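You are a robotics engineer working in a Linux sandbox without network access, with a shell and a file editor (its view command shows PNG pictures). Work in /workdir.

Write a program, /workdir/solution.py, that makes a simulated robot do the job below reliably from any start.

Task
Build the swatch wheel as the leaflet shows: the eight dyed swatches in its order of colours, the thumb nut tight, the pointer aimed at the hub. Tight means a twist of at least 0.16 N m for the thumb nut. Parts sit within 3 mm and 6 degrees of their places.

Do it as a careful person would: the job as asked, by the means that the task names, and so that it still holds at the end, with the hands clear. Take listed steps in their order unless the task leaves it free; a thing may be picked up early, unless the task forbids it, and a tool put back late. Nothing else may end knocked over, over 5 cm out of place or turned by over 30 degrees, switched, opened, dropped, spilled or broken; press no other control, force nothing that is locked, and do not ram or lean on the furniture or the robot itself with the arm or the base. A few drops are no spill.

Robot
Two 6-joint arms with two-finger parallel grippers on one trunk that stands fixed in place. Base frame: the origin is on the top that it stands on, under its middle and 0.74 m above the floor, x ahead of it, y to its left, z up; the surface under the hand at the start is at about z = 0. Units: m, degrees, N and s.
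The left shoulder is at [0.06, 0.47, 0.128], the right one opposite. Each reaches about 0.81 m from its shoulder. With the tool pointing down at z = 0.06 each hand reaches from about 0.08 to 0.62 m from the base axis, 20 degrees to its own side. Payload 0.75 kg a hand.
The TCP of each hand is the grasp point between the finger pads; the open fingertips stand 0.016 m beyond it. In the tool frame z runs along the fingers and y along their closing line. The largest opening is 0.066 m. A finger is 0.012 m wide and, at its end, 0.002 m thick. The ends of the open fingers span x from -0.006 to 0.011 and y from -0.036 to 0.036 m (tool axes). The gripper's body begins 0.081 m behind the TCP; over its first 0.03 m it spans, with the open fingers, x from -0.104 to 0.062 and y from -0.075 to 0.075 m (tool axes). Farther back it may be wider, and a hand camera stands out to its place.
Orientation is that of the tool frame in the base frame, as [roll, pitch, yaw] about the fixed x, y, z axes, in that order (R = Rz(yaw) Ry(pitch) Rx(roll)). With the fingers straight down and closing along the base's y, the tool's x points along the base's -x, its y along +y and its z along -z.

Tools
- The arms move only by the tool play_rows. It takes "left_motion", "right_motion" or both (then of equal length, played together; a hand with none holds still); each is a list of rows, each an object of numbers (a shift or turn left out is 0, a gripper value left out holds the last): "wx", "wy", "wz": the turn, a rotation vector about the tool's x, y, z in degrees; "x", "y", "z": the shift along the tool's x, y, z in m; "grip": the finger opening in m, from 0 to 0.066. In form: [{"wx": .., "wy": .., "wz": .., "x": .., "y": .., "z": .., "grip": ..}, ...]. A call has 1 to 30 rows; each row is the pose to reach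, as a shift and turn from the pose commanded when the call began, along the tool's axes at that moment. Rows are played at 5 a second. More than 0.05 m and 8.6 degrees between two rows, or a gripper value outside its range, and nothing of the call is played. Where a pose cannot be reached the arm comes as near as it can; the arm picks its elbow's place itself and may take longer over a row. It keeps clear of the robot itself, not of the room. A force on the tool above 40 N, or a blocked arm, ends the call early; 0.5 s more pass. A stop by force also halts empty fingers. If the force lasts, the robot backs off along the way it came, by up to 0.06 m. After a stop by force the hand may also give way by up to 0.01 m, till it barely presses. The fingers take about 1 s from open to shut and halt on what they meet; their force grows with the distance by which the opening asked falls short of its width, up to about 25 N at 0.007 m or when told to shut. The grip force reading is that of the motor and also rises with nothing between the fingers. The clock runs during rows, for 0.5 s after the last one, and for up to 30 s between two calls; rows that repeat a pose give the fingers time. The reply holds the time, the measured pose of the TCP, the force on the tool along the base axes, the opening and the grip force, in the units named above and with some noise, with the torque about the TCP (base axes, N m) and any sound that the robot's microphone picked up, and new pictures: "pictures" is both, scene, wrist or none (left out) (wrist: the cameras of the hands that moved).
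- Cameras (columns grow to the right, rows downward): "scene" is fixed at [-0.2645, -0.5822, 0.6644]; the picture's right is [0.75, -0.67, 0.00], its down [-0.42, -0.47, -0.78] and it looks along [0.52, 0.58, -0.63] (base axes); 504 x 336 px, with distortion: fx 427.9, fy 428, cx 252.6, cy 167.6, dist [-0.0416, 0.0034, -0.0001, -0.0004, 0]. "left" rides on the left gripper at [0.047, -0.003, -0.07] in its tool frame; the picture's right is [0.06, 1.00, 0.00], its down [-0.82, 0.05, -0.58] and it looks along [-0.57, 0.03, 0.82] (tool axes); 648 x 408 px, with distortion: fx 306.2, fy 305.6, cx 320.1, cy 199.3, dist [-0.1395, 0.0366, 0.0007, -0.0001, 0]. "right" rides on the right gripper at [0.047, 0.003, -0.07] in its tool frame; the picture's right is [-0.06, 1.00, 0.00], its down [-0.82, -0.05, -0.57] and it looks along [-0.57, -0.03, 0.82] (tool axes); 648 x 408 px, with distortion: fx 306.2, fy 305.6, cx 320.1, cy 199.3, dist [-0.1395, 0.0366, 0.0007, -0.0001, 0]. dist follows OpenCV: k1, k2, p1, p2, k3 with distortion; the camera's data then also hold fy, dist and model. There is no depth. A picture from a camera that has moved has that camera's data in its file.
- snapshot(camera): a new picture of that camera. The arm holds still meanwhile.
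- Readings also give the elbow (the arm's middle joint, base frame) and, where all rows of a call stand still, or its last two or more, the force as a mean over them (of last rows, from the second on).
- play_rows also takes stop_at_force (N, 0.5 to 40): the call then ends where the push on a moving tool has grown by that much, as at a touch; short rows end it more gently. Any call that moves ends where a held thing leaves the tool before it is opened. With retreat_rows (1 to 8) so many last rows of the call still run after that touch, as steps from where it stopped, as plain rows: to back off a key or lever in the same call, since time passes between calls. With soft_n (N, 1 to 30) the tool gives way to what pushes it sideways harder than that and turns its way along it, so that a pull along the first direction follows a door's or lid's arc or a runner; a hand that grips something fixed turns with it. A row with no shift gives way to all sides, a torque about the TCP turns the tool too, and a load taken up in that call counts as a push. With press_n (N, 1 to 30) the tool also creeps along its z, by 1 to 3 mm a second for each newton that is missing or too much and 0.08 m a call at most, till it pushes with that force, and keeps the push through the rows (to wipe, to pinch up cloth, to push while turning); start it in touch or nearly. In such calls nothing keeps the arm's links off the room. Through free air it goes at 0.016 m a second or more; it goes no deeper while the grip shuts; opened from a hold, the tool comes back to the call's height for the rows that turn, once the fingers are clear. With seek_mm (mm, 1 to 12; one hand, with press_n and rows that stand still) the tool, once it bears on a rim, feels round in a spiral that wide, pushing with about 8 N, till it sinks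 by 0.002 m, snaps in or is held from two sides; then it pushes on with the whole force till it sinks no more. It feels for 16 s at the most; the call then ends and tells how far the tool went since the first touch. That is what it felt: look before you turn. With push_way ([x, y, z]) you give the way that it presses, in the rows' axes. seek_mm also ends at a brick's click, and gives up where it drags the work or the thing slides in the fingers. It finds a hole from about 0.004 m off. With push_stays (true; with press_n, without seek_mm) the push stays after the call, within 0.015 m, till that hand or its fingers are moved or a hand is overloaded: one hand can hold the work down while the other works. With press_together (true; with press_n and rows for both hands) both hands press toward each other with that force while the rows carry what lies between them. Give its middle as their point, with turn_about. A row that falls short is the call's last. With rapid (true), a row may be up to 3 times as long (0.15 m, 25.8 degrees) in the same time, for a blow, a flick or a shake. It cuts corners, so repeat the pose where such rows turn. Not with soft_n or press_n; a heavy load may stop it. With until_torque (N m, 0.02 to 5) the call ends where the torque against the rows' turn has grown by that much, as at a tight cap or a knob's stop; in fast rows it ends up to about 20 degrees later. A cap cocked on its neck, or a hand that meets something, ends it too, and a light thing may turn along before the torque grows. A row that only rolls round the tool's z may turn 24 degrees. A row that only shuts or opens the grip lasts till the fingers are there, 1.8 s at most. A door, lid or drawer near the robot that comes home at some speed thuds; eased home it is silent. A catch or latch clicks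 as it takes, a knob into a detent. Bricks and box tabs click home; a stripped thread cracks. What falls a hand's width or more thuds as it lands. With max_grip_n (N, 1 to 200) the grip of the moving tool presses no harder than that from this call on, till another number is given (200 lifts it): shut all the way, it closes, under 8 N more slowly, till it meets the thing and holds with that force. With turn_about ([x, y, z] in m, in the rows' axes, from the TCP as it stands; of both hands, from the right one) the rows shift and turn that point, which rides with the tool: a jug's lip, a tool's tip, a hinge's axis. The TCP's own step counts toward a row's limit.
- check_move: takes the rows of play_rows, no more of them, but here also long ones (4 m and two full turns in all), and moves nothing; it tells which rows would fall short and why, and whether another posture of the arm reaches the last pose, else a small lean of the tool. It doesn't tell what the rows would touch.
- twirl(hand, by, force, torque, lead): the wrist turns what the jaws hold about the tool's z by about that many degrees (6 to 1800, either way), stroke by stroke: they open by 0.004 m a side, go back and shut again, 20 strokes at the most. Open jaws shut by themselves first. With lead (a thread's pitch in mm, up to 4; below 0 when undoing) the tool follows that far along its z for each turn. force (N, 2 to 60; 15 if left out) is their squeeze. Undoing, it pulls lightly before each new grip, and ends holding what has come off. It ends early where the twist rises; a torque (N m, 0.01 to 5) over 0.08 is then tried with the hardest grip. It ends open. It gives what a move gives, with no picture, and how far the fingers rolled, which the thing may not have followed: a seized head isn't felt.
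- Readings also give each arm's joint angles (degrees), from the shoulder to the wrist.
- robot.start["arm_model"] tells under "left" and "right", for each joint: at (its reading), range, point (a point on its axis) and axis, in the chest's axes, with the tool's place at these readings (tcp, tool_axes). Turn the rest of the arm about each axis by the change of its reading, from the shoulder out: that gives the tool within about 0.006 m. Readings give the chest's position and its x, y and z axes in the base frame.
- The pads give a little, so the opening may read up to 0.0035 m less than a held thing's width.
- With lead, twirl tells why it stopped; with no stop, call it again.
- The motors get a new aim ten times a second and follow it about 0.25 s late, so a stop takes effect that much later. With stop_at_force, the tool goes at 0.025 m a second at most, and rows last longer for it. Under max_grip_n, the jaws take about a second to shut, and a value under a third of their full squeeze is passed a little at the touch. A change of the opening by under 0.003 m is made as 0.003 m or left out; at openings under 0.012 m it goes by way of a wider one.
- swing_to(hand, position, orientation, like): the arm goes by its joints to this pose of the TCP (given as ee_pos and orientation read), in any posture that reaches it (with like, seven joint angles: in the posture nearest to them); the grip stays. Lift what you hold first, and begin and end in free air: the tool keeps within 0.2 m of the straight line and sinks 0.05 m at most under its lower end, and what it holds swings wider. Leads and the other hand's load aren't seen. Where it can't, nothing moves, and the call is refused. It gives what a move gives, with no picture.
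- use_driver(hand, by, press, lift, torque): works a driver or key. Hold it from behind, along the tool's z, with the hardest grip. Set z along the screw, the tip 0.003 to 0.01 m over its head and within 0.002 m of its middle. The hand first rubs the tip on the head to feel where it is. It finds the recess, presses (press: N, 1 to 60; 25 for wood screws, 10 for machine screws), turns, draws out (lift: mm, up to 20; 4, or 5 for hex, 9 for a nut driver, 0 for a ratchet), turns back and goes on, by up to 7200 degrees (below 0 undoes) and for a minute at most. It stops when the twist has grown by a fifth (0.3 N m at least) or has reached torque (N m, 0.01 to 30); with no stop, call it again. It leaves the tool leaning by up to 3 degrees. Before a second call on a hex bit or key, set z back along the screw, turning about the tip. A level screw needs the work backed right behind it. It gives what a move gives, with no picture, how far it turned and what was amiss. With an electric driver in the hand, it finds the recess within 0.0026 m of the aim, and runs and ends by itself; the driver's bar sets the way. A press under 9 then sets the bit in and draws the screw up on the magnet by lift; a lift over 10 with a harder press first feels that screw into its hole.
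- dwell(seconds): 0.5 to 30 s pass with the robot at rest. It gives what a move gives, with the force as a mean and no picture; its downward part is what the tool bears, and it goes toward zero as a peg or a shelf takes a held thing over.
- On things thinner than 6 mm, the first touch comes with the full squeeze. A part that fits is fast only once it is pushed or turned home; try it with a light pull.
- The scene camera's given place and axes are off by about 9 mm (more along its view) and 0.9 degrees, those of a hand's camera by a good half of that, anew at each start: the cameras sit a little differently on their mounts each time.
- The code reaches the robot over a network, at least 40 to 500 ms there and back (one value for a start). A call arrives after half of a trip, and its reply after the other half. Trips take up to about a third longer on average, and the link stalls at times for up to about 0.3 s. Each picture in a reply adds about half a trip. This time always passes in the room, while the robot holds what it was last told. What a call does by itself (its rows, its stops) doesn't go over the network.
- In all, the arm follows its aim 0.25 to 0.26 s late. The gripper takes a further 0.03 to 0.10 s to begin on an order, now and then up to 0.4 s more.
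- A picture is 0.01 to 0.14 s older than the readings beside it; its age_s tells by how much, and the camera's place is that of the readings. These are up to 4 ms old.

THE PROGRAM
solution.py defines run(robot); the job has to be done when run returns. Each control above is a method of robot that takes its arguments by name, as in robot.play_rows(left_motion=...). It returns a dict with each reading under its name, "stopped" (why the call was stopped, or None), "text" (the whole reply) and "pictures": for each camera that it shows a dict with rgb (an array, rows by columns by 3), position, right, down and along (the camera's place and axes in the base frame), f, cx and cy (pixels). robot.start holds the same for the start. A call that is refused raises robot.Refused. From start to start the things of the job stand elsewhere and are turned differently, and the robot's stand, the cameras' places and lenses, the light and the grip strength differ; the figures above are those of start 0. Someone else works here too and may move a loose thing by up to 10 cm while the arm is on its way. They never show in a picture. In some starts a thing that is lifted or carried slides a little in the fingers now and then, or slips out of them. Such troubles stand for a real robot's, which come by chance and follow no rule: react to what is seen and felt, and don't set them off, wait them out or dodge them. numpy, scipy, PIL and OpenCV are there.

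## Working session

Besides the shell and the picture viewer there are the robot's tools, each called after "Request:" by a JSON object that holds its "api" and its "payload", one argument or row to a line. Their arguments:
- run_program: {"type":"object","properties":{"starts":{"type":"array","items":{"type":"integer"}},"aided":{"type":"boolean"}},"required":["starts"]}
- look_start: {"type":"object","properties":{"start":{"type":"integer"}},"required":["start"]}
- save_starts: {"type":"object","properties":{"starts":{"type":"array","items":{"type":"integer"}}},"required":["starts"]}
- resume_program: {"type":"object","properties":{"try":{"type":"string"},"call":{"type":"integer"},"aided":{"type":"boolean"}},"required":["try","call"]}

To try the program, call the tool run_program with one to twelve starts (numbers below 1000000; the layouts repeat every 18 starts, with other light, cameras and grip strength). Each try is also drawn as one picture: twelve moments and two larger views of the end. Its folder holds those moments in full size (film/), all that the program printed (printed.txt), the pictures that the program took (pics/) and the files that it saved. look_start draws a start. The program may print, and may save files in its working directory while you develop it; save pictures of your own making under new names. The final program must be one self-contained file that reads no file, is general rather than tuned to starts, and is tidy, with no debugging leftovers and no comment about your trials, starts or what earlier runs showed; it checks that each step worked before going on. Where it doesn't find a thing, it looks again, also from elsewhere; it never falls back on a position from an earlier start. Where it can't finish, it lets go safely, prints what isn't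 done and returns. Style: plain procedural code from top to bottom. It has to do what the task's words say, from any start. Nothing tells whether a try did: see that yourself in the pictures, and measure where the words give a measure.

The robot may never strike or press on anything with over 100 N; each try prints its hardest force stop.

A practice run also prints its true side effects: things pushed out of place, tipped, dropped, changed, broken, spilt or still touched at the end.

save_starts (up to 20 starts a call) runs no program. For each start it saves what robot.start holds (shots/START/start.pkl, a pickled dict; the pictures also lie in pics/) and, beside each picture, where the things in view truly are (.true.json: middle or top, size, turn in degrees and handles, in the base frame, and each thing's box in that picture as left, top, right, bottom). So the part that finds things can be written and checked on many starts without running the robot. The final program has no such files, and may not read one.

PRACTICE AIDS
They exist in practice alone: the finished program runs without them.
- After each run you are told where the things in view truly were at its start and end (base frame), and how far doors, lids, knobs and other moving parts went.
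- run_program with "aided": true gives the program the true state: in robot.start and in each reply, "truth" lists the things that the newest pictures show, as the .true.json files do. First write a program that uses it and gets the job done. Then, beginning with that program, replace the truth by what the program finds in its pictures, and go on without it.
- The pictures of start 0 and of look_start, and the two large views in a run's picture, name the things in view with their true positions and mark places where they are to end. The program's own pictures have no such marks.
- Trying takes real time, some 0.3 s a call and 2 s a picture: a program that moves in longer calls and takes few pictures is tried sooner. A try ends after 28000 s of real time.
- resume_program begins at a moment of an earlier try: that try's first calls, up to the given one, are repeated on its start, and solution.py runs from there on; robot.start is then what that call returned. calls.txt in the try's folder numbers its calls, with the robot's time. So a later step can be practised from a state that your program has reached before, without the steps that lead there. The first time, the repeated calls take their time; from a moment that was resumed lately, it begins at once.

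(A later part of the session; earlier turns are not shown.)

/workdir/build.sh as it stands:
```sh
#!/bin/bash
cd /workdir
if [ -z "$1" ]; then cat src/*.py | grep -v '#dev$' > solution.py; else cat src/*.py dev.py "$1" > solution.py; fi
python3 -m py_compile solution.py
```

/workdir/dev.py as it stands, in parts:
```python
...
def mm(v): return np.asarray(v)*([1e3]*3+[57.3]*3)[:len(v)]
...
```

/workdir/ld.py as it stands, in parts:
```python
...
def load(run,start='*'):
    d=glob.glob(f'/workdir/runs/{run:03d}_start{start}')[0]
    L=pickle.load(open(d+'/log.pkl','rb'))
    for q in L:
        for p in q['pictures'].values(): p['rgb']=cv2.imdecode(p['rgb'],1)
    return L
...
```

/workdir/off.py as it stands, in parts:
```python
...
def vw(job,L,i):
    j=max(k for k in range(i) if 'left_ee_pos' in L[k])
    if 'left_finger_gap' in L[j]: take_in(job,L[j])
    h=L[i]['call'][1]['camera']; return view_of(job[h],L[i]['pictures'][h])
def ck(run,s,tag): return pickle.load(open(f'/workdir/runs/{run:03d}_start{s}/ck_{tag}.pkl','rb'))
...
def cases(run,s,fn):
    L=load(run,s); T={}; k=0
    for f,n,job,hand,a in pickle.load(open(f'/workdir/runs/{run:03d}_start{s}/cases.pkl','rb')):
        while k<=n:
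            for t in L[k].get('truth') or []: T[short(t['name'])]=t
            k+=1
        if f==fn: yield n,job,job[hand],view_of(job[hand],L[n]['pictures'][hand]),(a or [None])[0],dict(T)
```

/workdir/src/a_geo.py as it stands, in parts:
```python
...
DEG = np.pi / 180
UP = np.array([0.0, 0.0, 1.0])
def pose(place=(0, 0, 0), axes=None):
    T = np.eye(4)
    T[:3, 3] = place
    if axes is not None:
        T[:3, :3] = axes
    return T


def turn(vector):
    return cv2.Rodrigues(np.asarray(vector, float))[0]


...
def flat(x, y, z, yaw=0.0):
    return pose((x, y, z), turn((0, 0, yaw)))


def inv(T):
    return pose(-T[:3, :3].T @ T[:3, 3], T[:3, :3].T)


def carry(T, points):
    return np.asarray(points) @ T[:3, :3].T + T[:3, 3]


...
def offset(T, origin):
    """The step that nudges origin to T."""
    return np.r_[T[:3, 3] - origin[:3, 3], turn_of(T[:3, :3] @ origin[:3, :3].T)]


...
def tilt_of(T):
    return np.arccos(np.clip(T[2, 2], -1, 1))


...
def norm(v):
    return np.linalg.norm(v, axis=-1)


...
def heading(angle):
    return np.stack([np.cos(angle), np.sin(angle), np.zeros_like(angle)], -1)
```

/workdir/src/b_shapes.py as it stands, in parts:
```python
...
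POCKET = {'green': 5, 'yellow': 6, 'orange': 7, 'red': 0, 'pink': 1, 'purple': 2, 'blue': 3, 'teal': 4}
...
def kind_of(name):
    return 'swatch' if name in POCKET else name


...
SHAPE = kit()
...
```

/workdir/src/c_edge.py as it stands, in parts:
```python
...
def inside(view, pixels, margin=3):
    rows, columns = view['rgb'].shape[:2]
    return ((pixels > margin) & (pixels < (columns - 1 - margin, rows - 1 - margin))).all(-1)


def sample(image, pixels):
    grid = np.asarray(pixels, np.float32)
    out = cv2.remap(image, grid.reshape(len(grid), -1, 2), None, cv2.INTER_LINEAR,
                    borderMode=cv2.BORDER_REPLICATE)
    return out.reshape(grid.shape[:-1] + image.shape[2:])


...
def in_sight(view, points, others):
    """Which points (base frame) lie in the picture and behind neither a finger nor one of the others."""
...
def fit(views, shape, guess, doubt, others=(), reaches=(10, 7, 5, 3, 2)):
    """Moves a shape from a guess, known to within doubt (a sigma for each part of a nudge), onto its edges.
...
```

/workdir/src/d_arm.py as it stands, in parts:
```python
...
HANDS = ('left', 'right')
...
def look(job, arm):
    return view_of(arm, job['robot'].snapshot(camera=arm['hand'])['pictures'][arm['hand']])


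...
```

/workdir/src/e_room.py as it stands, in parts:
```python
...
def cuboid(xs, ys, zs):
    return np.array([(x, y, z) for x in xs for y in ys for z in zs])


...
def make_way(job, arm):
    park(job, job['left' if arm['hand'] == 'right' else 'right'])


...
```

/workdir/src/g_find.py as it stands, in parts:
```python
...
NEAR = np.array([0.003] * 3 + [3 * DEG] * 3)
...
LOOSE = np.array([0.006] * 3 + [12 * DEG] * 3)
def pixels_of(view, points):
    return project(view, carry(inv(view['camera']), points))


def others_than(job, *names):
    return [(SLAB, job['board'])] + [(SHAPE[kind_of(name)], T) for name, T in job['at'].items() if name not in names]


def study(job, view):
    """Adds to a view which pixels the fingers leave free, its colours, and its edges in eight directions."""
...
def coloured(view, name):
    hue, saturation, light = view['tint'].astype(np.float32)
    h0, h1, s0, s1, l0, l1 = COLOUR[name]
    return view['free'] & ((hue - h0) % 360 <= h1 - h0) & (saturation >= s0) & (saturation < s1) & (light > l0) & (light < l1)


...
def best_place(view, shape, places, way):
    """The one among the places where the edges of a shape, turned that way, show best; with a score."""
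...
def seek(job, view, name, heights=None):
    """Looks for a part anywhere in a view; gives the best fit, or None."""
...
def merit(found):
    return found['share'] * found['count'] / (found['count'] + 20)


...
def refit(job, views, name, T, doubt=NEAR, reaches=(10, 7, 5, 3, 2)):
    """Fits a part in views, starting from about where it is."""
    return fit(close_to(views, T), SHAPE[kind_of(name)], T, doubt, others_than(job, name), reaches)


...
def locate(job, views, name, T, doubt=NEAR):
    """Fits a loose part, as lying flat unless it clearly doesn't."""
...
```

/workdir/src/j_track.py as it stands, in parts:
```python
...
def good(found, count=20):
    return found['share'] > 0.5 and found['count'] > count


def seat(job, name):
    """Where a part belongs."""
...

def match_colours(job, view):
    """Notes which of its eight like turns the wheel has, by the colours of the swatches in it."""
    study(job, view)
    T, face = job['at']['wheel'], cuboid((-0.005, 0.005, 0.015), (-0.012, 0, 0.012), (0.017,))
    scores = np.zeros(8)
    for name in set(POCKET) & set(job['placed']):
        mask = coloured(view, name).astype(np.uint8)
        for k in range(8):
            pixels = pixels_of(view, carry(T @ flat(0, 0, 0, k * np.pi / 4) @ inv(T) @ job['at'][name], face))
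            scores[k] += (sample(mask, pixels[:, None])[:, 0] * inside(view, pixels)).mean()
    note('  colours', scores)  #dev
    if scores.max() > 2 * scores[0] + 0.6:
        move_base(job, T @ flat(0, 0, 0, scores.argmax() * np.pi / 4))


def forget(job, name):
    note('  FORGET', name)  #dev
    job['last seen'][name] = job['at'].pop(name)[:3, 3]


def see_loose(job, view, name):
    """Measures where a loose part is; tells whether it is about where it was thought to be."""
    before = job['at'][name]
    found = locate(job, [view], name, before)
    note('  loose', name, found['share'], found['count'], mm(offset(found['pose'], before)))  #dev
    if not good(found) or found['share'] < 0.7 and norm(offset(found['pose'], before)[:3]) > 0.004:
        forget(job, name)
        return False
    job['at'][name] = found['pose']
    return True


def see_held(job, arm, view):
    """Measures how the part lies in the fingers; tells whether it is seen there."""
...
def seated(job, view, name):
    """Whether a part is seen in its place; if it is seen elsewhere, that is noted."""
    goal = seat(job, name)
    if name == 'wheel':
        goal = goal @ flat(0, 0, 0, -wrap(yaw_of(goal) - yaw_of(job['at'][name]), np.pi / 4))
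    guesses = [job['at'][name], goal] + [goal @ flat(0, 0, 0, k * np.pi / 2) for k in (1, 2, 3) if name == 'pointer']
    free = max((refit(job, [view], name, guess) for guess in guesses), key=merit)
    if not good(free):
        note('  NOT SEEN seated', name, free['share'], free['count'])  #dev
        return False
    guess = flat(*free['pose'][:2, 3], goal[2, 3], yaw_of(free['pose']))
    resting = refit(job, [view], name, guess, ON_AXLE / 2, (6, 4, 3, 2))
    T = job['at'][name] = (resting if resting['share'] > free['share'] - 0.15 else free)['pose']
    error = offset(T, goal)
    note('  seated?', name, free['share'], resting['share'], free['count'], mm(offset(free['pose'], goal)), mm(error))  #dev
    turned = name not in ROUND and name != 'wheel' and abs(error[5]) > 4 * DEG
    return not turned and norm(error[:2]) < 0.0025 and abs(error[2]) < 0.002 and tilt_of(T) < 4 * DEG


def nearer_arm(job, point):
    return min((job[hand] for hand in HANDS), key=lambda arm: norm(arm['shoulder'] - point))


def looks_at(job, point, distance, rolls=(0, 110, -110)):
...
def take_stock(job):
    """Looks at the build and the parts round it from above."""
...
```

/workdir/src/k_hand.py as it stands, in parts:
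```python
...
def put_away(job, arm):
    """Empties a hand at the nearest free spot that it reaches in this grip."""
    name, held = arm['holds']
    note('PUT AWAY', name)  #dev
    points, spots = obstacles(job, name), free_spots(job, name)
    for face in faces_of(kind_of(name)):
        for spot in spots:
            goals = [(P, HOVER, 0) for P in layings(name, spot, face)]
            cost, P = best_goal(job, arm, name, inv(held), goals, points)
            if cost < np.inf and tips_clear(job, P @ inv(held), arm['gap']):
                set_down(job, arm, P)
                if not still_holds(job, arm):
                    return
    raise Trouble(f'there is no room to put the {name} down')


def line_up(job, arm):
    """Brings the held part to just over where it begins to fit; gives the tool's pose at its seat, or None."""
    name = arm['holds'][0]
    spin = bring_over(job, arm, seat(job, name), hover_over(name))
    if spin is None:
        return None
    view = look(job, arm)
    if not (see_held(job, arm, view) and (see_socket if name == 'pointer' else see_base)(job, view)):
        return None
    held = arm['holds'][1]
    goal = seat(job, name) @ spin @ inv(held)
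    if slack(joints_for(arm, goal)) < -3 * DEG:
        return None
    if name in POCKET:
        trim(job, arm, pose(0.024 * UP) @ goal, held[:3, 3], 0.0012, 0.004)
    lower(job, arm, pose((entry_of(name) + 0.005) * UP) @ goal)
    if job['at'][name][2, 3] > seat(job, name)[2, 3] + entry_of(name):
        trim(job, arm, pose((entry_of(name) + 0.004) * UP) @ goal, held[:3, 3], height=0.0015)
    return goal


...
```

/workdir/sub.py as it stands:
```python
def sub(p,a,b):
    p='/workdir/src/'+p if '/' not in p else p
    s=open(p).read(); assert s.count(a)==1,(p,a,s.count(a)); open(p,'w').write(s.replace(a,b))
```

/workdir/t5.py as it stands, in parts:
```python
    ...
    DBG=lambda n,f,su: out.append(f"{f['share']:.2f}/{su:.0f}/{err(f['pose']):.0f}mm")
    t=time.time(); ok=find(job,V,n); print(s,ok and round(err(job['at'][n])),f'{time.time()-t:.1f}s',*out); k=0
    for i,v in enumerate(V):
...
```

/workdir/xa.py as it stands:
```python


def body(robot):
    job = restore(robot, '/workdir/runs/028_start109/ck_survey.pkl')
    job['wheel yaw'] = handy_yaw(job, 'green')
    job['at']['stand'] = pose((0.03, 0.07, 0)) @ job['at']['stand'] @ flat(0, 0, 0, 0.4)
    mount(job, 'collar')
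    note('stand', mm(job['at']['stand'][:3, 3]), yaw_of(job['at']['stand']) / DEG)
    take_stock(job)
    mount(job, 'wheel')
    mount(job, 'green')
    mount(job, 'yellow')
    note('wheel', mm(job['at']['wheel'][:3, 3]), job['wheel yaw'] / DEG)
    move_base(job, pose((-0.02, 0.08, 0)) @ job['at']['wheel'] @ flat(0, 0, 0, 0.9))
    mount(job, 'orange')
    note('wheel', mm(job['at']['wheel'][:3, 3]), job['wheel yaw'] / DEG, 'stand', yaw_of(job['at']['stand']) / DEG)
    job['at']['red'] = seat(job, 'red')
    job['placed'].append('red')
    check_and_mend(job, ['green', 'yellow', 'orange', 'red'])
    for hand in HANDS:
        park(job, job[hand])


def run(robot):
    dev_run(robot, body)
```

```bash
cd /workdir && cat off.py ld.py t34.py | head -150
```

```text
from ld import *
import glob as _g,json,time,sys
for _f in sorted(_g.glob('/workdir/src/*.py')): exec(compile(open(_f).read(),_f,'exec'))
exec(open('/workdir/dev.py').read())
np.set_printoptions(precision=2,suppress=True,linewidth=200)
class Fake:
    def __init__(s,start): s.start=start
SURV=[(7,0)]+[(8,s) for s in(1,3,4,6,7,10,11,14,15,16)]
def short(n): return n.replace(' swatch','').replace('wheel stand','stand').replace('pointer post','pointer').split()[-1]
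def replay(run,s,job=None,upto=None):
    L=load(run,s); job=job or begin(Fake(L[0])); V=[]; T={}
    for i,q in enumerate(L[:upto]):
        for t in q.get('truth') or []: T[short(t['name'])]=t
        if 'left_ee_pos' in q: take_in(job,q)
        if q['call'][0]=='snapshot':
            h=q['call'][1]['camera']; V.append(view_of(job[h],q['pictures'][h])); V[-1]['call']=i; V[-1]['truth']={short(t['name']):t for t in q.get('truth') or []}
    return job,V,T
def tpose(T,name):
    t=T[name]; a=t['yaw']*DEG; c=np.array(t['centre'])+heading(a)*{'stand':-0.032,'pointer':0.0145}.get(name,0)
    return flat(c[0],c[1],c[2]-t['size'][2]/2,a)
def draw(v,W,sc=1,shapes=None):
    im=cv2.resize(v['rgb'],None,fx=sc,fy=sc,interpolation=cv2.INTER_CUBIC)
    for n,T in W.items():
        e=visible_edges(v,SHAPE[kind_of(n)],T,[(SHAPE[kind_of(m)],b) for m,b in W.items() if m!=n])
        if len(e):
            for p in edge_pixels(v,e,T)[0]:
                x,y=int(round((p[0]+.5)*sc-.5)),int(round((p[1]+.5)*sc-.5)); im[y:y+1+(sc>2),x:x+1+(sc>2)]=(0,255,0) if n not in POCKET else (255,255,255)
    return im
def calibrated(run,s):
    job,V,T=replay(run,s); A,at=pickle.load(open('/workdir/tmp/t2.pkl','rb'))[s]
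    for h in HANDS: job[h].update(A[h])
    for v in V: aim_view(job[v['hand']],v)
    names=[n for n in at if n!='stand']
    X=np.array([tpose(T,n)[:2,3] for n in names]); Y=np.array([at[n][:2,3] for n in names]); x,y=X-X.mean(0),Y-Y.mean(0)
    a=np.arctan2((x[:,0]*y[:,1]-x[:,1]*y[:,0]).sum(),(x*y).sum()); G=flat(*Y.mean(0),0,a)@flat(*-X.mean(0),0)
    job['at']=dict(at); b=T['board']; job['board']=G@flat(*b['centre'][:2],0,(b['yaw']+90)*DEG)
    return job,V,T,G
def compare(job,T):
    names=[n for n in job['at']]; mid=lambda n:(SHAPE[kind_of(n)]['corners'].min(0)+SHAPE[kind_of(n)]['corners'].max(0))/2
    X=np.array([T[n]['centre'] for n in names]); Y=np.array([carry(job['at'][n],mid(n)) for n in names]); x,y=(X-X.mean(0))[:,:2],(Y-Y.mean(0))[:,:2]
    a=np.arctan2((x[:,0]*y[:,1]-x[:,1]*y[:,0]).sum(),(x*y).sum()); G=flat(*Y.mean(0)[:2],0,a)@flat(*-X.mean(0)[:2],0)
    E=(Y-carry(G,X))*1e3; tl=np.array([tilt_of(job['at'][n])/DEG-T[n]['tilt'] for n in names])
    return f"rms {np.sqrt((E**2).mean(0))} missing {[n for n in PARTS if n not in names]} "+' '.join(f'{n}{e}t{t:.0f}' for n,e,t in zip(names,E,tl) if norm(e)>1.8 or abs(t)>2)
def crop(v,n,T,sc=6,r=50,shape=None):
    e=visible_edges(v,shape or SHAPE[kind_of(n)],T,[]); px,nn,c=match_edges(v,e,T,2); at=edge_pixels(v,e,T)[0]; err=((at-px)*nn).sum(1)
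    c0=at.mean(0).astype(int); x0,y0=max(c0[0]-r,0),max(c0[1]-r,0); im=cv2.resize((255*(v['rgb'][y0:y0+2*r,x0:x0+2*r]/255)**.7).astype('u1'),None,fx=sc,fy=sc,interpolation=cv2.INTER_CUBIC)
    for p,ok,cc in zip(at,np.abs(err)<1.2,c): cv2.circle(im,tuple(((p-(x0,y0)+.5)*sc).astype(int)),2,(0,255,0) if ok and cc>10 else (0,255,255) if ok and cc>4 else (255,0,0),-1)
    return im
def vw(job,L,i):
    j=max(k for k in range(i) if 'left_ee_pos' in L[k])
    if 'left_finger_gap' in L[j]: take_in(job,L[j])
    h=L[i]['call'][1]['camera']; return view_of(job[h],L[i]['pictures'][h])
def ck(run,s,tag): return pickle.load(open(f'/workdir/runs/{run:03d}_start{s}/ck_{tag}.pkl','rb'))
def note(*a): print(*a)
def cases(run,s,fn):
    L=load(run,s); T={}; k=0
    for f,n,job,hand,a in pickle.load(open(f'/workdir/runs/{run:03d}_start{s}/cases.pkl','rb')):
        while k<=n:
            for t in L[k].get('truth') or []: T[short(t['name'])]=t
            k+=1
        if f==fn: yield n,job,job[hand],view_of(job[hand],L[n]['pictures'][hand]),(a or [None])[0],dict(T)
import pickle,cv2,numpy as np,glob
def load(run,start='*'):
    d=glob.glob(f'/workdir/runs/{run:03d}_start{start}')[0]
    L=pickle.load(open(d+'/log.pkl','rb'))
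    for q in L:
        for p in q['pictures'].values(): p['rgb']=cv2.imdecode(p['rgb'],1)
    return L
def sheet(ims,out,cols=3,scale=1.0,labels=None):
    o=[]
    for i,im in enumerate(ims):
        im=im[:,:,::-1].copy()
        if scale!=1: im=cv2.resize(im,None,fx=scale,fy=scale,interpolation=cv2.INTER_CUBIC if scale>1 else cv2.INTER_AREA)
        if labels: cv2.putText(im,str(labels[i]),(3,14),0,0.5,(0,255,255),1)
        o.append(im)
    h=max(i.shape[0] for i in o); w=max(i.shape[1] for i in o)
    o=[np.pad(i,((0,h-i.shape[0]),(0,w-i.shape[1]),(0,0))) for i in o]
    while len(o)%cols: o.append(np.zeros_like(o[0]))
    cv2.imwrite(out,np.vstack([np.hstack(o[i:i+cols]) for i in range(0,len(o),cols)]))
def plot(series,w=260,h=190,title=''):
    im=np.full((h,w,3),255,'u1'); X=np.concatenate([s[0] for s in series]); Y=np.concatenate([s[1] for s in series])
    x0,x1,y0,y1=X.min(),X.max()+1e-9,Y.min(),Y.max()+1e-9
    f=lambda x,y:np.c_[8+(x-x0)/(x1-x0)*(w-16),h-16-(y-y0)/(y1-y0)*(h-32)].astype('i4')
    if y0<0<y1: cv2.polylines(im,[f(np.array([x0,x1]),np.zeros(2))],False,(180,180,180))
    for s,c in zip(series,[(200,0,0),(0,0,220),(0,150,0),(0,0,0),(200,0,200),(0,150,150)]*5):
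        P=f(np.asarray(s[0]),np.asarray(s[1]))
        if len(s)>2: cv2.polylines(im,[P],False,c)
        for p in P: cv2.circle(im,tuple(map(int,p)),2,c,-1)
    cv2.putText(im,f'{title} y {y0:.2f}..{y1:.2f}',(2,11),0,0.4,(0,0,0)); cv2.putText(im,f'x {x0:.2f}..{x1:.2f}',(2,h-3),0,0.4,(0,0,0))
    cv2.rectangle(im,(0,0),(w-1,h-1),(0,0,0)); return im
exec(open('off.py').read())
def note(*a): pass
import os,re
def survey_state(run,s):
    job=ck(run,s,'survey'); n=int(re.search(r'CHECKPOINT survey call (\d+)',open(f'runs/{run:03d}_start{s}/notes.txt').read()).group(1))
    L=pickle.load(open(f'runs/{run:03d}_start{s}/log.pkl','rb'))[:n+1]; V=[]
    for i,q in enumerate(L):
        if 'left_ee_pos' in q: take_in(job,q)
        if q['call'][0]=='snapshot':
            h=q['call'][1]['camera']; p=q['pictures'][h]; p['rgb']=cv2.imdecode(p['rgb'],1); V.append(view_of(job[h],p)); V[-1]['call']=i
    return job,V
def allruns(layouts=None,first=20):
    for d in sorted(_g.glob('runs/*_start*')):
        run,s=int(d[5:8]),int(d.split('start')[1])
        if run>=first and os.path.exists(d+'/ck_survey.pkl') and os.path.exists(d+'/log.pkl') and (layouts is None or s%18 in layouts): yield run,s
if __name__=='__main__':
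  post=cuboid((-.007,.007),(-.007,.007),(0,.065)); beak=np.array([(x,y,z) for x,y in((-.008,-.007),(-.008,.007),(-.012,.007),(-.012,-.007),(-.035,0)) for z in(.065,.0665)])
  for run,s in allruns((3,6,7,10,15,16,11)):
    job,V=survey_state(run,s)
    if 'pointer' not in job['at']: print(run,s,'none'); continue
    T0=job['at']['pointer']; V=close_to(V,T0); out=[]
    for flip in (np.eye(4),pose((0,0,.0665),turn((np.pi,0,0)))):
        for k in range(4):
            T=T0@flip@flat(0,0,0,k*np.pi/2); c=carry(T,SHAPE['pointer']['corners']); low=(c[:,2]-ground(job,c)).min()
            sup=0; col=0
            for v in V:
                f=refit(job,[v],'pointer',T,NEAR/3,(4,3,2)); sup+=(f['share']-.5)*f['count']
                if not in_sight(v,carry(T,beak),[]).any(): continue
                study(job,v); m=np.zeros(v['free'].shape,'u1')
                cv2.fillConvexPoly(m,cv2.convexHull(pixels_of(v,carry(T,beak)).round().astype('i4')),1); m=cv2.dilate(m,np.ones((3,3)))
                cv2.fillConvexPoly(m,cv2.convexHull(pixels_of(v,carry(T,post)).round().astype('i4')),0)
                col+=(coloured(v,'pointer')&(m>0)).sum()
            out.append(f'{low*1e3:3.0f}/{sup:3.0f}/{col:4d}')
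    print(run,s,f'L{s%18} t{tilt_of(T0)/DEG:.0f}',' | '.join(out))
```

```bash
cd /workdir && cat > t46.py <<'E'
exec(open('off.py').read())
def note(*a): pass
import copy
C=list(cases(29,109,'see_loose')); L=load(29,109)
n,job,arm,view,name,_=C[1]
true_stand=ck(28,109,'survey')['at']['stand']
V={i:vw(job,L,i) for i,q in enumerate(L) if q['call'][0]=='snapshot' and i>=23}
print(list(V))
sh=SHAPE['collar']
for wrong in (True,False):
    if not wrong: job['at']['stand']=true_stand
    oth=others_than(job,'collar')
    best=None
    for az in range(0,360,45):
        g=pose((0.251,-0.055,0.028),turn(30*DEG*heading(np.array(az*DEG))))@pose((0,0,-0.01))
        f=fit([V[23],V[26],V[29],V[35]],sh,g,LOOSE,oth,(14,10,8,6,5,4,3,2,2))
        if best is None or merit(f)>merit(best): best=f
    R=best['pose']; print('ref',mm(R[:3,3]),tilt_of(R)/DEG,R[:3,2],best['share'],best['count'])
    for i,v in V.items():
        f=refit(job,[v],'collar',R,NEAR/3,(4,3,2)); s=seek(job,v,'collar')
        print(i,'at ref',round(float(f['share']),2),f['count'],'seek',s and (round(float(s['share']),2),s['count'],mm(s['pose'][:3,3]-R[:3,3]),round(np.arccos(s['pose'][:3,2]@R[:3,2])/DEG)))
E
python3 t46.py
```

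```text
[23, 26, 29, 32, 35, 38, 41, 44, 47, 50, 53, 56, 59, 62, 65]
ref [256.2  -52.01  19.81] 36.19743138816283 [-0.43 -0.41  0.81] 0.8704156 409
23 at ref 0.87 107 seek (0.32, 93, array([ -6.41, -12.45, -11.3 ]), 38)
26 at ref 0.97 90 seek (0.87, 89, array([-8.96, -4.2 , -4.57]), 33)
29 at ref 0.8 106 seek (0.29, 104, array([-4.38, -7.15, -9.29]), 21)
32 at ref 0.92 88 seek (0.81, 86, array([-7.11, -2.47, -3.87]), 25)
35 at ref 0.86 106 seek (0.31, 105, array([-4.7 , -4.7 , -7.77]), 15)
38 at ref 0.96 89 seek (0.83, 87, array([-7.88, -2.94, -3.7 ]), 28)
41 at ref 0.85 106 seek (0.25, 104, array([ -6.31,  -8.39, -10.31]), 27)
44 at ref 0.97 89 seek (0.81, 88, array([-8.53, -3.09, -3.66]), 29)
47 at ref 0.83 105 seek (0.88, 106, array([-0.27, -0.03, -0.57]), 0)
50 at ref 0.97 88 seek (0.82, 87, array([-7.26, -2.62, -3.96]), 26)
53 at ref 0.88 106 seek (0.37, 80, array([-4.47, -4.71, -5.43]), 44)
56 at ref 0.96 89 seek (0.8, 88, array([-7.93, -2.83, -4.07]), 28)
59 at ref 0.82 105 seek (0.31, 104, array([-3.77, -6.21, -7.67]), 19)
62 at ref 0.94 89 seek (0.82, 87, array([-7.39, -1.82, -4.63]), 25)
65 at ref 0.86 106 seek (0.16, 103, array([ -8.11, -12.59,  -9.37]), 26)
ref [256.19 -51.99  19.82] 36.205743053325016 [-0.43 -0.41  0.81] 0.86513996 393
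23 at ref 0.87 102 seek (0.35, 85, array([ -6.15, -11.87, -10.99]), 37)
26 at ref 0.98 89 seek (0.83, 87, array([-8.8 , -3.98, -4.93]), 32)
29 at ref 0.79 102 seek (0.36, 87, array([-4.54, -7.52, -9.85]), 21)
32 at ref 0.93 87 seek (0.81, 86, array([-7.1 , -2.49, -3.88]), 25)
35 at ref 0.86 101 seek (0.4, 85, array([-4.71, -4.8 , -7.63]), 15)
38 at ref 0.97 88 seek (0.83, 87, array([-7.87, -2.96, -3.71]), 28)
41 at ref 0.84 101 seek (0.28, 94, array([ -6.18,  -8.08, -10.03]), 27)
44 at ref 0.98 88 seek (0.81, 88, array([-8.52, -3.11, -3.67]), 29)
47 at ref 0.83 100 seek (0.37, 88, array([ -4.23,  -7.91, -10.99]), 20)
50 at ref 0.98 87 seek (0.93, 76, array([-7.24, -2.89, -3.82]), 26)
53 at ref 0.87 102 seek (0.27, 72, array([-4.17, -3.35, -5.1 ]), 41)
56 at ref 0.97 88 seek (0.8, 88, array([-8.06, -2.81, -3.99]), 28)
59 at ref 0.83 101 seek (0.35, 89, array([-3.56, -6.03, -7.16]), 18)
62 at ref 0.97 87 seek (0.82, 87, array([-7.38, -1.84, -4.64]), 25)
65 at ref 0.84 102 seek (0.44, 73, array([-3.33, -4.09, -6.85]), 40)
```

```bash
cd /workdir && cp -r src old/src_run28 && python3 - <<'E'
from sub import sub
sub('j_track.py','''def see_loose(job, view, name):
    """Measures where a loose part is; tells whether it is about where it was thought to be."""
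    before = job['at'][name]
    found = locate(job, [view], name, before)
    note('  loose', name, found['share'], found['count'], mm(offset(found['pose'], before)))  #dev
    if not good(found) or found['share'] < 0.7 and norm(offset(found['pose'], before)[:3]) > 0.004:
        forget(job, name)
        return False
    job['at'][name] = found['pose']
    return True
''','''def fit_leaning(job, view, name):
    """Fits a part that may lean on something, near where it was thought to be."""
    study(job, view)
    shape, T = SHAPE[kind_of(name)], job['at'][name]
    middle, span = shape['corners'].mean(0), np.arange(-0.012, 0.0121, 0.0015)
    places = carry(T, middle) + cuboid(span, span, (-0.004, 0, 0.004, 0.008))
    leans = [tilt * DEG * heading(angle) for tilt in (15, 30) for angle in np.arange(0, 360, 30 * 30 // tilt) * DEG]
    guesses = [best_place(view, shape, places, pose(axes=turn(lean) @ T[:3, :3]) @ pose(-middle)) for lean in [0 * UP] + leans]
    guesses.sort(key=lambda guess: -guess[0])
    return max((locate(job, [view], name, guess, LOOSE) for _, guess in guesses[:5]), key=merit)


def see_loose(job, view, name):
    """Measures where a loose part is; tells whether it is about where it was thought to be."""
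    before = job['at'][name]
    found = locate(job, [view], name, before)
    note('  loose', name, found['share'], found['count'], mm(offset(found['pose'], before)))  #dev
    there = good(found) and (found['share'] > 0.7 or norm(offset(found['pose'], before)[:3]) < 0.004)
    if not there:
        found = fit_leaning(job, view, name)
        note('  leaning', name, found['share'], found['count'], mm(offset(found['pose'], before)))  #dev
    if there or good(found, 40) and found['share'] > 0.7:
        job['at'][name] = found['pose']
    else:
        forget(job, name)
    return there
''')
sub('j_track.py','''def nearer_arm(job, point):
    return min((job[hand] for hand in HANDS), key=lambda arm: norm(arm['shoulder'] - point))
''','''def nearer_arm(job, point):
    """Of the arms with an empty hand, the one that is nearer to a point."""
    return min((job[hand] for hand in HANDS if not job[hand]['holds']), key=lambda arm: norm(arm['shoulder'] - point))
''')
sub('k_hand.py','''    view = look(job, arm)
    if not (see_held(job, arm, view) and (see_socket if name == 'pointer' else see_base)(job, view)):
        return None
    held''','''    view = look(job, arm)
    if not see_held(job, arm, view):
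        return None
    if not (see_socket if name == 'pointer' else see_base)(job, view):
        take_stock(job)
        return None
    held''')
sub('k_hand.py','''    note('PUT AWAY', name)  #dev
''','''    note('PUT AWAY', name)  #dev
    make_way(job, arm)
''')
E
cat > t47.py <<'E'
exec(open('off.py').read())
def note(*a): pass
R=np.array([256.2,-52,19.8]); 
for n,job,arm,view,name,_ in cases(29,109,'see_loose'):
    b=job['at'][name]; t=time.time(); f=fit_leaning(job,view,name)
    print(n,name,round(float(f['share']),2),f['count'],mm(f['pose'][:3,3])-R,round(tilt_of(f['pose'])/DEG),f'{time.time()-t:.1f}s')
import os
for d in sorted(_g.glob('runs/02[1-8]*')):
    run,s=int(d[5:8]),int(d.split('start')[1])
    if not os.path.exists(d+'/cases.pkl') or 'FORGET' not in open(d+'/notes.txt').read(): continue
    try:
      for n,job,arm,view,name,_ in cases(run,s,'see_loose'):
        b=job['at'][name]; f0=locate(job,[view],name,b)
        if good(f0) and (f0['share']>.7 or norm(offset(f0['pose'],b)[:3])<.004): continue
        f=fit_leaning(job,view,name)
        print(run,s,n,name,round(float(f0['share']),2),'->',round(float(f['share']),2),f['count'],mm(offset(f['pose'],b)),round(tilt_of(f['pose'])/DEG))
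    except Exception as e: print(run,s,'ERR',repr(e))
E
python3 t47.py
```

```text
4 collar 0.86 103 [-139.52  -86.25  -19.87] 0 0.5s
23 collar 0.89 106 [-0.3  -0.25 -0.37] 36 0.4s
29 collar 0.82 105 [0.01 0.04 0.12] 36 0.4s
35 collar 0.88 106 [0.14 0.03 0.01] 36 0.4s
41 collar 0.85 106 [-0.19  0.06 -0.02] 36 0.4s
47 collar 0.83 106 [-0.29  0.08 -0.34] 36 0.4s
53 collar 0.86 106 [-0.1  -0.34 -1.03] 36 0.4s
59 collar 0.82 105 [ 0.    0.24 -0.01] 36 0.4s
65 collar 0.86 106 [-0.12 -0.06 -0.04] 36 0.4s
21 10 55 collar 0.06 -> 0.17 93 [-6.25 12.63 -5.91 -1.91 17.48 10.99] 0
21 10 462 pointer 0.37 -> 0.47 150 [ 6.12  1.01  9.76 15.99 -0.81 19.88] 16
21 10 486 pointer 0.2 -> 0.38 151 [ 1.39 12.53  9.02 37.1   0.26  6.83] 37
21 10 511 pointer 0.38 -> 0.56 123 [ 0.58 -1.68  6.03 14.72  9.36  0.86] 18
21 10 530 pointer 0.25 -> 0.37 81 [ 4.87  7.31  1.13  0.22  0.03 -3.81] 0
21 10 552 pointer 0.21 -> 0.28 84 [-29.66  11.16  16.79  14.52  26.31  -0.47] 30
21 10 574 pointer 0.36 -> 0.44 158 [-20.07  -5.96  -0.16 -15.4   34.15   5.97] 37
21 3 206 pink 0.06 -> 0.37 86 [  6.53 -15.03   0.04  -0.14  -0.23  10.96] 0
21 3 510 pointer 0.02 -> 0.25 111 [-11.18 -31.89  18.49 -25.72  17.58  -2.74] 31
21 3 559 pointer 0.45 -> 0.49 123 [ -0.76 -18.36  -1.09 -12.48   2.95   0.22] 13
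21 6 54 collar 0.1 -> 0.21 104 [  7.77  -6.95   9.53   5.75 -14.2   -1.52] 15
21 6 494 pointer 0.25 -> 0.54 117 [-2.52  0.8   4.29 -3.88 17.44  1.23] 18
21 6 535 pointer 0.3 -> 0.69 160 [-11.97  -8.28   5.49 -32.25  43.02 -14.42] 54
21 7 465 pointer 0.25 -> 0.42 117 [-10.74  21.41   1.11   0.22   0.04  -6.33] 0
21 7 490 pointer 0.08 -> 0.59 114 [  5.8   -6.09  -4.07 -28.02 -19.16  -4.73] 34
21 7 509 pointer 0.06 -> 0.29 78 [ 16.96  18.11  -0.54  32.81 -18.58   7.3 ] 38
21 7 513 pointer 0.64 -> 0.77 120 [ -0.67  -2.55  -8.06  15.86 -15.81   2.68] 57
21 7 532 pointer 0.23 -> 0.55 117 [-9.29 21.62 -0.33 13.96  3.66 -1.52] 15
21 7 536 pointer 0.51 -> 0.45 99 [-4.01 11.39  3.02  2.83 -0.55  0.47] 69
21 7 540 pointer 0.29 -> 0.52 72 [-6.02  2.17 -6.7   4.42  1.96 -0.73] 72
21 7 544 pointer 0.36 -> 0.47 77 [ 3.46 -1.27 -8.37  5.69  1.97  3.88] 66
23 3 54 pointer 0.07 -> 0.32 82 [-12.39 -11.54  15.18  -3.07  21.64  -0.5 ] 91
23 3 58 pointer 0.14 -> 0.67 122 [ 0.15 -8.31  3.02 11.84 13.1   3.08] 88
24 13 138 yellow 0.01 -> 0.11 106 [ -2.04 -12.45  16.12  18.    23.73  -3.79] 30
26 100 204 purple 0.11 -> 0.22 66 [-9.95 -5.87  0.06 -0.06  0.03 -5.05] 0
26 100 459 pointer 0.41 -> 0.54 100 [-6.24  9.12  0.12  0.35  2.32  3.55] 2
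26 100 494 pointer 0.52 -> 0.64 123 [-2.18 -7.74 11.29  2.96  0.59 -0.53] 3
28 112 98 green 0.12 -> 0.25 78 [-13.84   8.06  -5.7   -0.35  12.57   4.8 ] 0
```

```bash
cd /workdir && ./build.sh xa.py
```

```text
(no output)
```

Request:
{"api": "resume_program", "payload": {
  "try": "028_start109",
  "call": 51,
  "aided": false
}}

```text
start 109: the program ran to its end; ended at 492 s after 174 calls; force stops 0; side effects: none; picture: runs/030_start109/film.png
truly, at the start (base frame, m): wheel stand middle [0.285, -0.012, 0.057], turned -90.0 degrees; bearing collar middle [0.116, -0.139, 0.01], turned -57.0 degrees; ribbed wheel middle [0.268, 0.397, 0.021], turned 28.0 degrees; red swatch middle [0.305, -0.27, 0.018], turned 0.0 degrees; orange swatch middle [0.21, -0.175, 0.018], turned -170.0 degrees; yellow swatch middle [0.4, -0.27, 0.018], turned -15.0 degrees; green swatch middle [0.191, -0.373, 0.018], turned -73.0 degrees; teal swatch middle [0.305, -0.175, 0.018], turned 175.0 degrees; blue swatch middle [0.423, -0.15, 0.018], turned 12.0 degrees; purple swatch middle [0.21, -0.27, 0.018], turned 165.0 degrees; pink swatch middle [0.319, -0.373, 0.018], turned -117.0 degrees; hub cover middle [0.421, 0.2, 0.018], turned 11.0 degrees; hub spacer middle [0.418, 0.041, 0.014], turned -123.0 degrees; pointer post middle [0.445, -0.391, 0.043], turned 178.0 degrees; thumb nut middle [0.444, -0.055, 0.018], turned 77.0 degrees; swatch board middle [0.315, 0.01, 0.005], turned -90.0 degrees
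truly, at the end (base frame, m): wheel stand middle [0.285, -0.012, 0.057], turned -90.0 degrees; ribbed wheel middle [0.285, 0.02, 0.057], turned -110.0 degrees; red swatch middle [0.263, -0.039, 0.06], turned -111.0 degrees; orange swatch middle [0.228, -0.006, 0.06], turned -154.0 degrees; yellow swatch middle [0.226, 0.042, 0.06], turned 160.0 degrees; green swatch middle [0.259, 0.078, 0.06], turned 115.0 degrees; teal swatch middle [0.305, -0.175, 0.018], turned 175.0 degrees; blue swatch middle [0.423, -0.15, 0.018], turned 12.0 degrees; purple swatch middle [0.21, -0.27, 0.018], turned 165.0 degrees; pink swatch middle [0.319, -0.373, 0.018], turned -117.0 degrees; hub cover middle [0.421, 0.2, 0.018], turned 11.0 degrees; pointer post middle [0.445, -0.391, 0.043], turned 178.0 degrees; thumb nut middle [0.444, -0.055, 0.018], turned 77.0 degrees
```

```bash
cd /workdir && grep -v "trim\|lower\|truth" runs/030_start109/notes.txt | cut -c1-170
```

```text
[0 131s] pick collar left [-84.03  53.88  43.45  -0.99  73.98   4.3 ]
[1 134s]   tight travel 0.02
[4 142s]   loose collar 0.8449252 102 [ 0.36  1.04 -0.07 -0.07 -0.01 -2.01]
[16 158s]   held collar 0.62 0.6848464 97 [ 0.07  0.02  0.96 -0.28  0.96  0.11] gap 38.80
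[16 158s] put collar 0.76 [-60.15  23.48  93.61  11.52  60.29 -72.54]
[18 164s]   held collar 0.62 0.7928748 92 [-0.44  0.08  0.68  0.23 -3.64 -0.08] gap 38.80
[18 164s]   base 0.044813726 254 [ 0.56 -0.72 -0.12  0.12 -0.06 -3.67]
[21 176s]   base 0.031128054 489 [-0.2  -2.76 -0.12  0.07 -0.   -2.2 ]
[21 176s]   base 0.81150526 247 [-0.94 -2.09 -0.07  0.01 -0.19  0.36]
[21 176s] FAILED TRY collar
[21 176s] PUT AWAY collar
[22 183s] put collar 0.38 [-11.24   8.82 119.47   1.56  45.59 -11.63]
[24 187s]   held collar 0.72 0.82608694 92 [ 0.14 -0.04 -0.1  -0.08  0.28  0.02] gap 38.80
[30 196s]   loose collar 0.92029506 103 [ 0.12  0.08 -0.21  0.1  -0.08 -1.67]
[32 202s]   base 0.71783704 432 [  0.06   0.15   0.02  -0.12   0.   -17.37]
[34 207s] pick collar left [-10.3   13.11 113.15  -0.54  54.98  -7.7 ]
[36 211s]   loose collar 0.98888886 90 [ 0.12 -0.07  0.14 -0.   -0.06 -1.12]
[42 219s]   held collar 0.69 0.78199047 97 [-1.51 -0.07  0.22  0.17 -1.08 -0.  ] gap 38.60
[42 219s] put collar 0.23 [-62.9   35.56  72.31  -0.35  74.88   0.6 ]
[44 225s]   held collar 0.70 0.79061085 96 [-0.14 -0.02  0.05  0.14 -0.76  0.  ] gap 38.60
[44 225s]   base 0.75 148 [ 0.16  0.23 -0.28  0.11  0.22 13.86]
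[52 239s]   base 0.82750607 192 [-0.21 -0.23  0.1  -0.03 -0.01 15.84]
[52 239s]   seated? collar 1.0 1.0 41 [-0.08 -0.16  0.22  0.46  0.    0.  ] [-0.04 -0.34  0.01  0.   -0.    0.  ]
[52 239s] CHECKPOINT collar call 52
[52 239s] stand [285.94  18.59   8.86] -107.81
[54 243s]   base 0.82756513 578 [ 0.16  0.04  0.18 -0.07 -0.1  17.41]
[54 243s] pick wheel left [-18.92 -11.16 142.7   -0.42  50.    -0.34]
[56 249s]   loose wheel 0.8601502 387 [ 0.02  0.47 -0.56 -0.19 -0.35 -0.31]
[62 257s]   held wheel 0.71 0.716631 280 [-0.15 -0.06  0.14  0.27 -0.28 -0.12] gap 30.60
[62 257s] put wheel 0.22 [-62.99  33.79  70.21  -0.13  78.2    7.9 ]
[64 262s]   held wheel 0.78 0.7825395 278 [-0.15  0.08  0.16 -0.12 -0.04  0.05] gap 30.60
[64 262s]   base 0.00 0 [ 0.    0.   -0.04  0.13  0.12 -0.  ]
[73 277s]   base 0.8521545 49 [-0.02  0.07 -0.01  0.05  0.15  0.  ]
[73 277s]   seated? wheel 0.8355438 0.8053075 362 [-0.56  0.13 -1.21 -0.03 -0.17  0.35] [-0.65  0.2  -0.84  0.07 -0.01  0.38]
[73 277s] CHECKPOINT wheel call 73
[73 277s] pick green right [ 36.03 -24.8  154.47   1.76  49.6   22.09]
[76 286s]   loose green 0.9830937 88 [ 0.79  0.32 -0.44 -0.02  0.03  0.18]
[83 296s]   held green 0.66 0.78133225 80 [-0.43 -0.25 -0.06 -0.09  0.37 -0.16] gap 53.40
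[83 296s] put green 0.51 [ 70.1   30.56  74.42   1.92  74.01 142.01]
[85 301s]   held green 0.60 0.7083882 80 [-0.18  0.    0.12  0.04 -0.12  0.1 ] gap 53.40
[85 301s]   base 0.7893272 211 [-0.73  0.28  0.09 -0.07 -0.02  0.62]
[93 311s]   base 0.8515131 268 [ 0.65  0.1   0.05  0.06 -0.05 -0.97]
[93 311s]   seated? green 0.95714283 0.95714283 70 [-0.83 -0.23 -0.03  0.95  0.9   1.03] [-0.68 -0.48 -0.12  0.11  0.08  1.25]
[93 311s] CHECKPOINT green call 93
[93 311s] pick yellow right [ 30.    16.27 107.17   1.62  55.88 -42.26]
[95 319s]   loose yellow 1.0 85 [ 0.61  0.03 -0.02 -0.14  0.12 -0.03]
[101 327s]   held yellow 0.62 0.725 80 [ 0.14 -0.07 -0.29  0.09 -0.35 -0.1 ] gap 53.40
[101 327s] put yellow 0.55 [64.83 26.61 81.29  1.98 71.08 92.  ]
[103 333s]   held yellow 0.83 0.9875 80 [ 0.13 -0.05 -0.24  0.2   1.01 -0.22] gap 53.40
[103 333s]   base 0.7513746 225 [-0.47 -0.25 -0.03 -0.07 -0.01  0.64]
[111 343s]   base 0.794015 276 [ 0.51  0.09  0.01 -0.04 -0.06  0.06]
[111 343s]   seated? yellow 0.95714283 0.94285715 70 [-0.04  0.12 -0.48  0.63 -0.02 -0.24] [-0.17  0.09 -0.15  0.18  0.2  -0.29]
[111 343s] CHECKPOINT yellow call 111
[111 343s] wheel [285.34  19.13  44.32] -23.96
[111 343s] turn wheel -137.45
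[114 354s]   base 0.122887895 391 [-1.28 -1.78  0.66 -0.11  0.34 -0.04]
[116 358s]   base 0.21797341 742 [ -0.2   -0.71   0.84  -0.06   0.02 -14.18]
[116 358s]   base 0.8276425 771 [ 0.02 -0.72  0.87 -0.2  -0.03  0.99]
[116 358s]   colours [2. 0. 0. 0. 0. 0. 0. 0.]
[116 358s] turn wheel -85.44
[118 364s]   base 0.8805461 406 [ 0.09 -0.46 -1.34  0.21 -0.05  0.04]
[126 377s]   base 0.84199077 407 [ 1.31  0.19  0.12 -0.04  0.13 -0.44]
[126 377s]   colours [1.11 0.   0.   0.   0.   0.   0.   0.  ]
[126 377s] pick orange right [ 62.9    6.18 121.86   1.83  51.11 -34.57]
[129 389s]   loose orange 0.9886364 88 [ 0.42  0.21  0.11 -0.2  -0.23 -0.22]
[134 396s]   held orange 0.82 0.973065 76 [ 1.02  0.06 -0.29 -0.05  1.04  0.23] gap 53.40
[134 396s] put orange 0.48 [ 69.37  29.53  76.23   2.53  72.58 -43.59]
[136 400s]   held orange 0.81 0.9583679 76 [ 0.18 -0.03 -0.22 -0.18  0.38 -0.09] gap 53.40
[136 400s]   base 0.8785128 224 [-0.54 -0.09  0.13  0.23  0.32  0.41]
[142 411s]     circle 2.00 [-0.03  0.36  1.96  0.2  -0.2  -0.13]
[145 414s]   base 0.8464909 302 [ 0.09  0.1  -0.02 -0.1  -0.27 -1.21]
[145 414s]   seated? orange 0.98571426 1.0 70 [ 0.09 -0.06 -0.12  0.43 -0.97  0.72] [-0.06 -0.17 -0.03 -0.11 -0.16  0.84]
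[145 414s] CHECKPOINT orange call 145
[145 414s] wheel [286.3   19.14  44.08] -110.80 stand -90.40
[148 426s]   base 0.8316614 709 [-0.16  0.07  0.4  -0.02 -0.03 -0.01]
[148 426s]   seated? green 1.0 1.0 46 [-0.48  1.41  2.09 -1.45 -1.11  0.86] [-0.4   0.98 -0.03 -0.09 -0.07  0.49]
[148 426s]   seated? yellow 1.0 1.0 66 [ 0.12 -0.43 -0.7  -0.6  -0.95  0.39] [-0.03 -0.16 -0.04 -0.07 -0.09  0.27]
[148 426s]   seated? orange 0.9230769 0.8939394 65 [ 0.01 -0.33 -0.84  0.25 -0.44  1.27] [-0.11 -0.13 -0.04 -0.07 -0.08  0.95]
[148 426s]   seated? red 0.60714287 0.57894737 56 [-1.17  4.36 -2.32 -1.54  1.18  0.03] [-1.28  6.15 -0.02 -0.1  -0.06  0.27]
[150 431s]   base 0.841575 699 [-0.4  -0.41 -0.23  0.04 -0.2  -0.04]
[150 431s]   seated? red 1.0 0.82978725 48 [-2.98 -0.97  4.45 -1.71 -2.29  0.35] [-2.98 -0.97  4.45 -1.71 -2.29  0.35]
[153 440s]   base 0.85437745 718 [ 0.8   0.2   0.22  0.04 -0.1  -0.02]
[153 440s]   seated? red 0.79710144 0.8890233 69 [ 5.32  5.31  1.59 -3.45  6.67  1.11] [ 7.33  7.01 -0.02 -0.13  0.26 -0.54]
[153 440s] MEND red
[153 440s]   FORGET red
[159 459s] found red None [ 304.58 -271.93    9.02] 0.02
[159 459s] pick red right [ 38.8    3.94 125.14   1.73  50.17 -48.57]
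[161 466s]   loose red 1.0 87 [ 0.69  0.42 -0.19 -0.12  0.02  0.  ]
[166 473s]   held red 0.68 0.8030911 82 [-0.17 -0.16 -0.25  0.02  0.42  0.1 ] gap 53.40
[166 473s] put red 0.56 [64.64 26.57 81.39  1.03 70.82 88.12]
[168 479s]   held red 0.67 0.7737313 81 [ 0.56  0.11 -0.2   0.12 -0.78  0.13] gap 53.40
[168 479s]   base 0.79001474 242 [-0.71  0.43  0.   -0.1   0.17 -0.05]
[173 486s]   base 0.8374625 300 [ 0.1  -0.08 -0.05  0.02 -0.05 -0.  ]
[173 486s]   seated? red 0.94285715 0.9285714 70 [ 0.23 -0.87 -0.52  0.11  0.2   0.06] [ 0.13 -0.84 -0.16 -0.03  0.18  0.11]
[173 486s] CHECKPOINT red call 173
[174 492s] real 264.58 cpu 15.43
```

```bash
cd /workdir && cat > t48.py <<'E'
exec(open('off.py').read())
def note(*a): pass
import os,collections
face=cuboid(np.arange(-0.01,0.021,0.005),np.arange(-0.012,0.0121,0.004),(0.017,))
def share(job,view,name,T):
    study(job,view); P=carry(T,face); P=P[in_sight(view,P,others_than(job,name))]
    if len(P)<5: return np.nan,0
    px=pixels_of(view,P); x,y=px.round().astype(int).T; fr=view['free'][y,x]
    return (coloured(view,name)[y,x].sum()/max(fr.sum(),1),fr.sum())
R=collections.defaultdict(list); E=collections.defaultdict(list)
for d in sorted(_g.glob('runs/02[5-8]*'))+_g.glob('runs/030*'):
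    run,s=int(d[5:8]),int(d.split('start')[1])
    if not os.path.exists(d+'/cases.pkl'): continue
    for n,job,arm,view,name,_ in cases(run,s,'seated'):
        if name not in POCKET: continue
        v,c=share(job,view,name,seat(job,name)); R[name].append((v,c,run,s,n))
        if v<.5 or c<10: print(run,s,n,name,round(v,2),c)
        for o in POCKET:
            if o not in job['placed'] and o!=name:
                e,c=share(job,view,o,seat(job,o))
                if c>=10: E[o].append(e)
for k in R: print(k,len(R[k]),np.nanpercentile([r[0] for r in R[k]],[0,5,50]),'empty',len(E[k]),len(E[k]) and np.percentile(E[k],[50,90,100]))
E
time python3 t48.py
```

```text
30 109 148 red 0.0 49
30 109 150 red 0.0 47
30 109 153 red 0.0 48
green 52 [1. 1. 1.] empty 0 0
yellow 50 [0.65 0.75 1.  ] empty 27 [0. 0. 0.]
orange 50 [0.51 0.87 1.  ] empty 31 [0.12 0.43 0.49]
red 56 [0.   0.75 1.  ] empty 38 [0. 0. 0.]
pink 48 [1. 1. 1.] empty 66 [0. 0. 0.]
purple 61 [1. 1. 1.] empty 88 [0. 0. 0.]
blue 51 [1. 1. 1.] empty 79 [0. 0. 0.]
teal 48 [1. 1. 1.] empty 111 [0. 0. 0.]
real	1m3.486s
user	0m57.561s
sys	0m6.099s
```

```bash
cd /workdir && python3 - <<'E'
from sub import sub
sub('j_track.py','''def match_colours(job, view):
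    """Notes which of its eight like turns the wheel has, by the colours of the swatches in it."""
    study(job, view)
    T, face = job['at']['wheel'], cuboid((-0.005, 0.005, 0.015), (-0.012, 0, 0.012), (0.017,))
    scores = np.zeros(8)
    for name in set(POCKET) & set(job['placed']):
        mask = coloured(view, name).astype(np.uint8)
        for k in range(8):
            pixels = pixels_of(view, carry(T @ flat(0, 0, 0, k * np.pi / 4) @ inv(T) @ job['at'][name], face))
            scores[k] += (sample(mask, pixels[:, None])[:, 0] * inside(view, pixels)).mean()
''','''def colour_shown(job, view, name, T):
    """How much of the top of a swatch at T a view shows in that swatch's colour."""
    study(job, view)
    pixels = pixels_of(view, carry(T, cuboid((-0.005, 0.005, 0.015), (-0.012, 0, 0.012), (0.017,))))
    return (sample(coloured(view, name).astype(np.uint8), pixels[:, None])[:, 0] * inside(view, pixels)).mean()


def match_colours(job, view):
    """Notes which of its eight like turns the wheel has, by the colours of the swatches in it."""
    T, names = job['at']['wheel'], set(POCKET) & set(job['placed'])
    turns = [T @ flat(0, 0, 0, k * np.pi / 4) @ inv(T) for k in range(8)]
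    scores = np.array([sum(colour_shown(job, view, name, step @ job['at'][name]) for name in names) for step in turns])
''')
sub('j_track.py','''    if not good(free):
        note('  NOT SEEN seated\'''','''    if not good(free) or name in POCKET and colour_shown(job, view, name, free['pose']) < 0.1:
        note('  NOT SEEN seated\'''')
E
cat > t48.py <<'E'
exec(open('off.py').read())
def note(*a): pass
import os,collections
R=collections.defaultdict(list)
for d in sorted(_g.glob('runs/02[4-8]*'))+_g.glob('runs/030*'):
    run,s=int(d[5:8]),int(d.split('start')[1])
    if not os.path.exists(d+'/cases.pkl'): continue
    for n,job,arm,view,name,_ in cases(run,s,'seated'):
        if name not in POCKET: continue
        v=colour_shown(job,view,name,seat(job,name)); R[name].append(v)
        if v<.3: print(run,s,n,name,round(v,2),seated(job,view,name))
for k in R: print(k,len(R[k]),np.percentile(R[k],[0,5,50]))
E
time python3 t48.py
```

```text
24 25 273 yellow 0.0 False
24 25 273 orange 0.11 True
30 109 148 red 0.0 False
30 109 150 red 0.0 False
30 109 153 red 0.0 False
green 68 [0.67 0.93 1.  ]
yellow 66 [0.   0.58 1.  ]
orange 66 [0.11 0.61 1.  ]
red 72 [0.   0.84 1.  ]
pink 64 [0.78 1.   1.  ]
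purple 82 [0.78 1.   1.  ]
blue 67 [0.78 0.89 1.  ]
teal 64 [0.78 0.89 1.  ]
real	1m6.287s
user	0m59.782s
sys	0m6.737s
```

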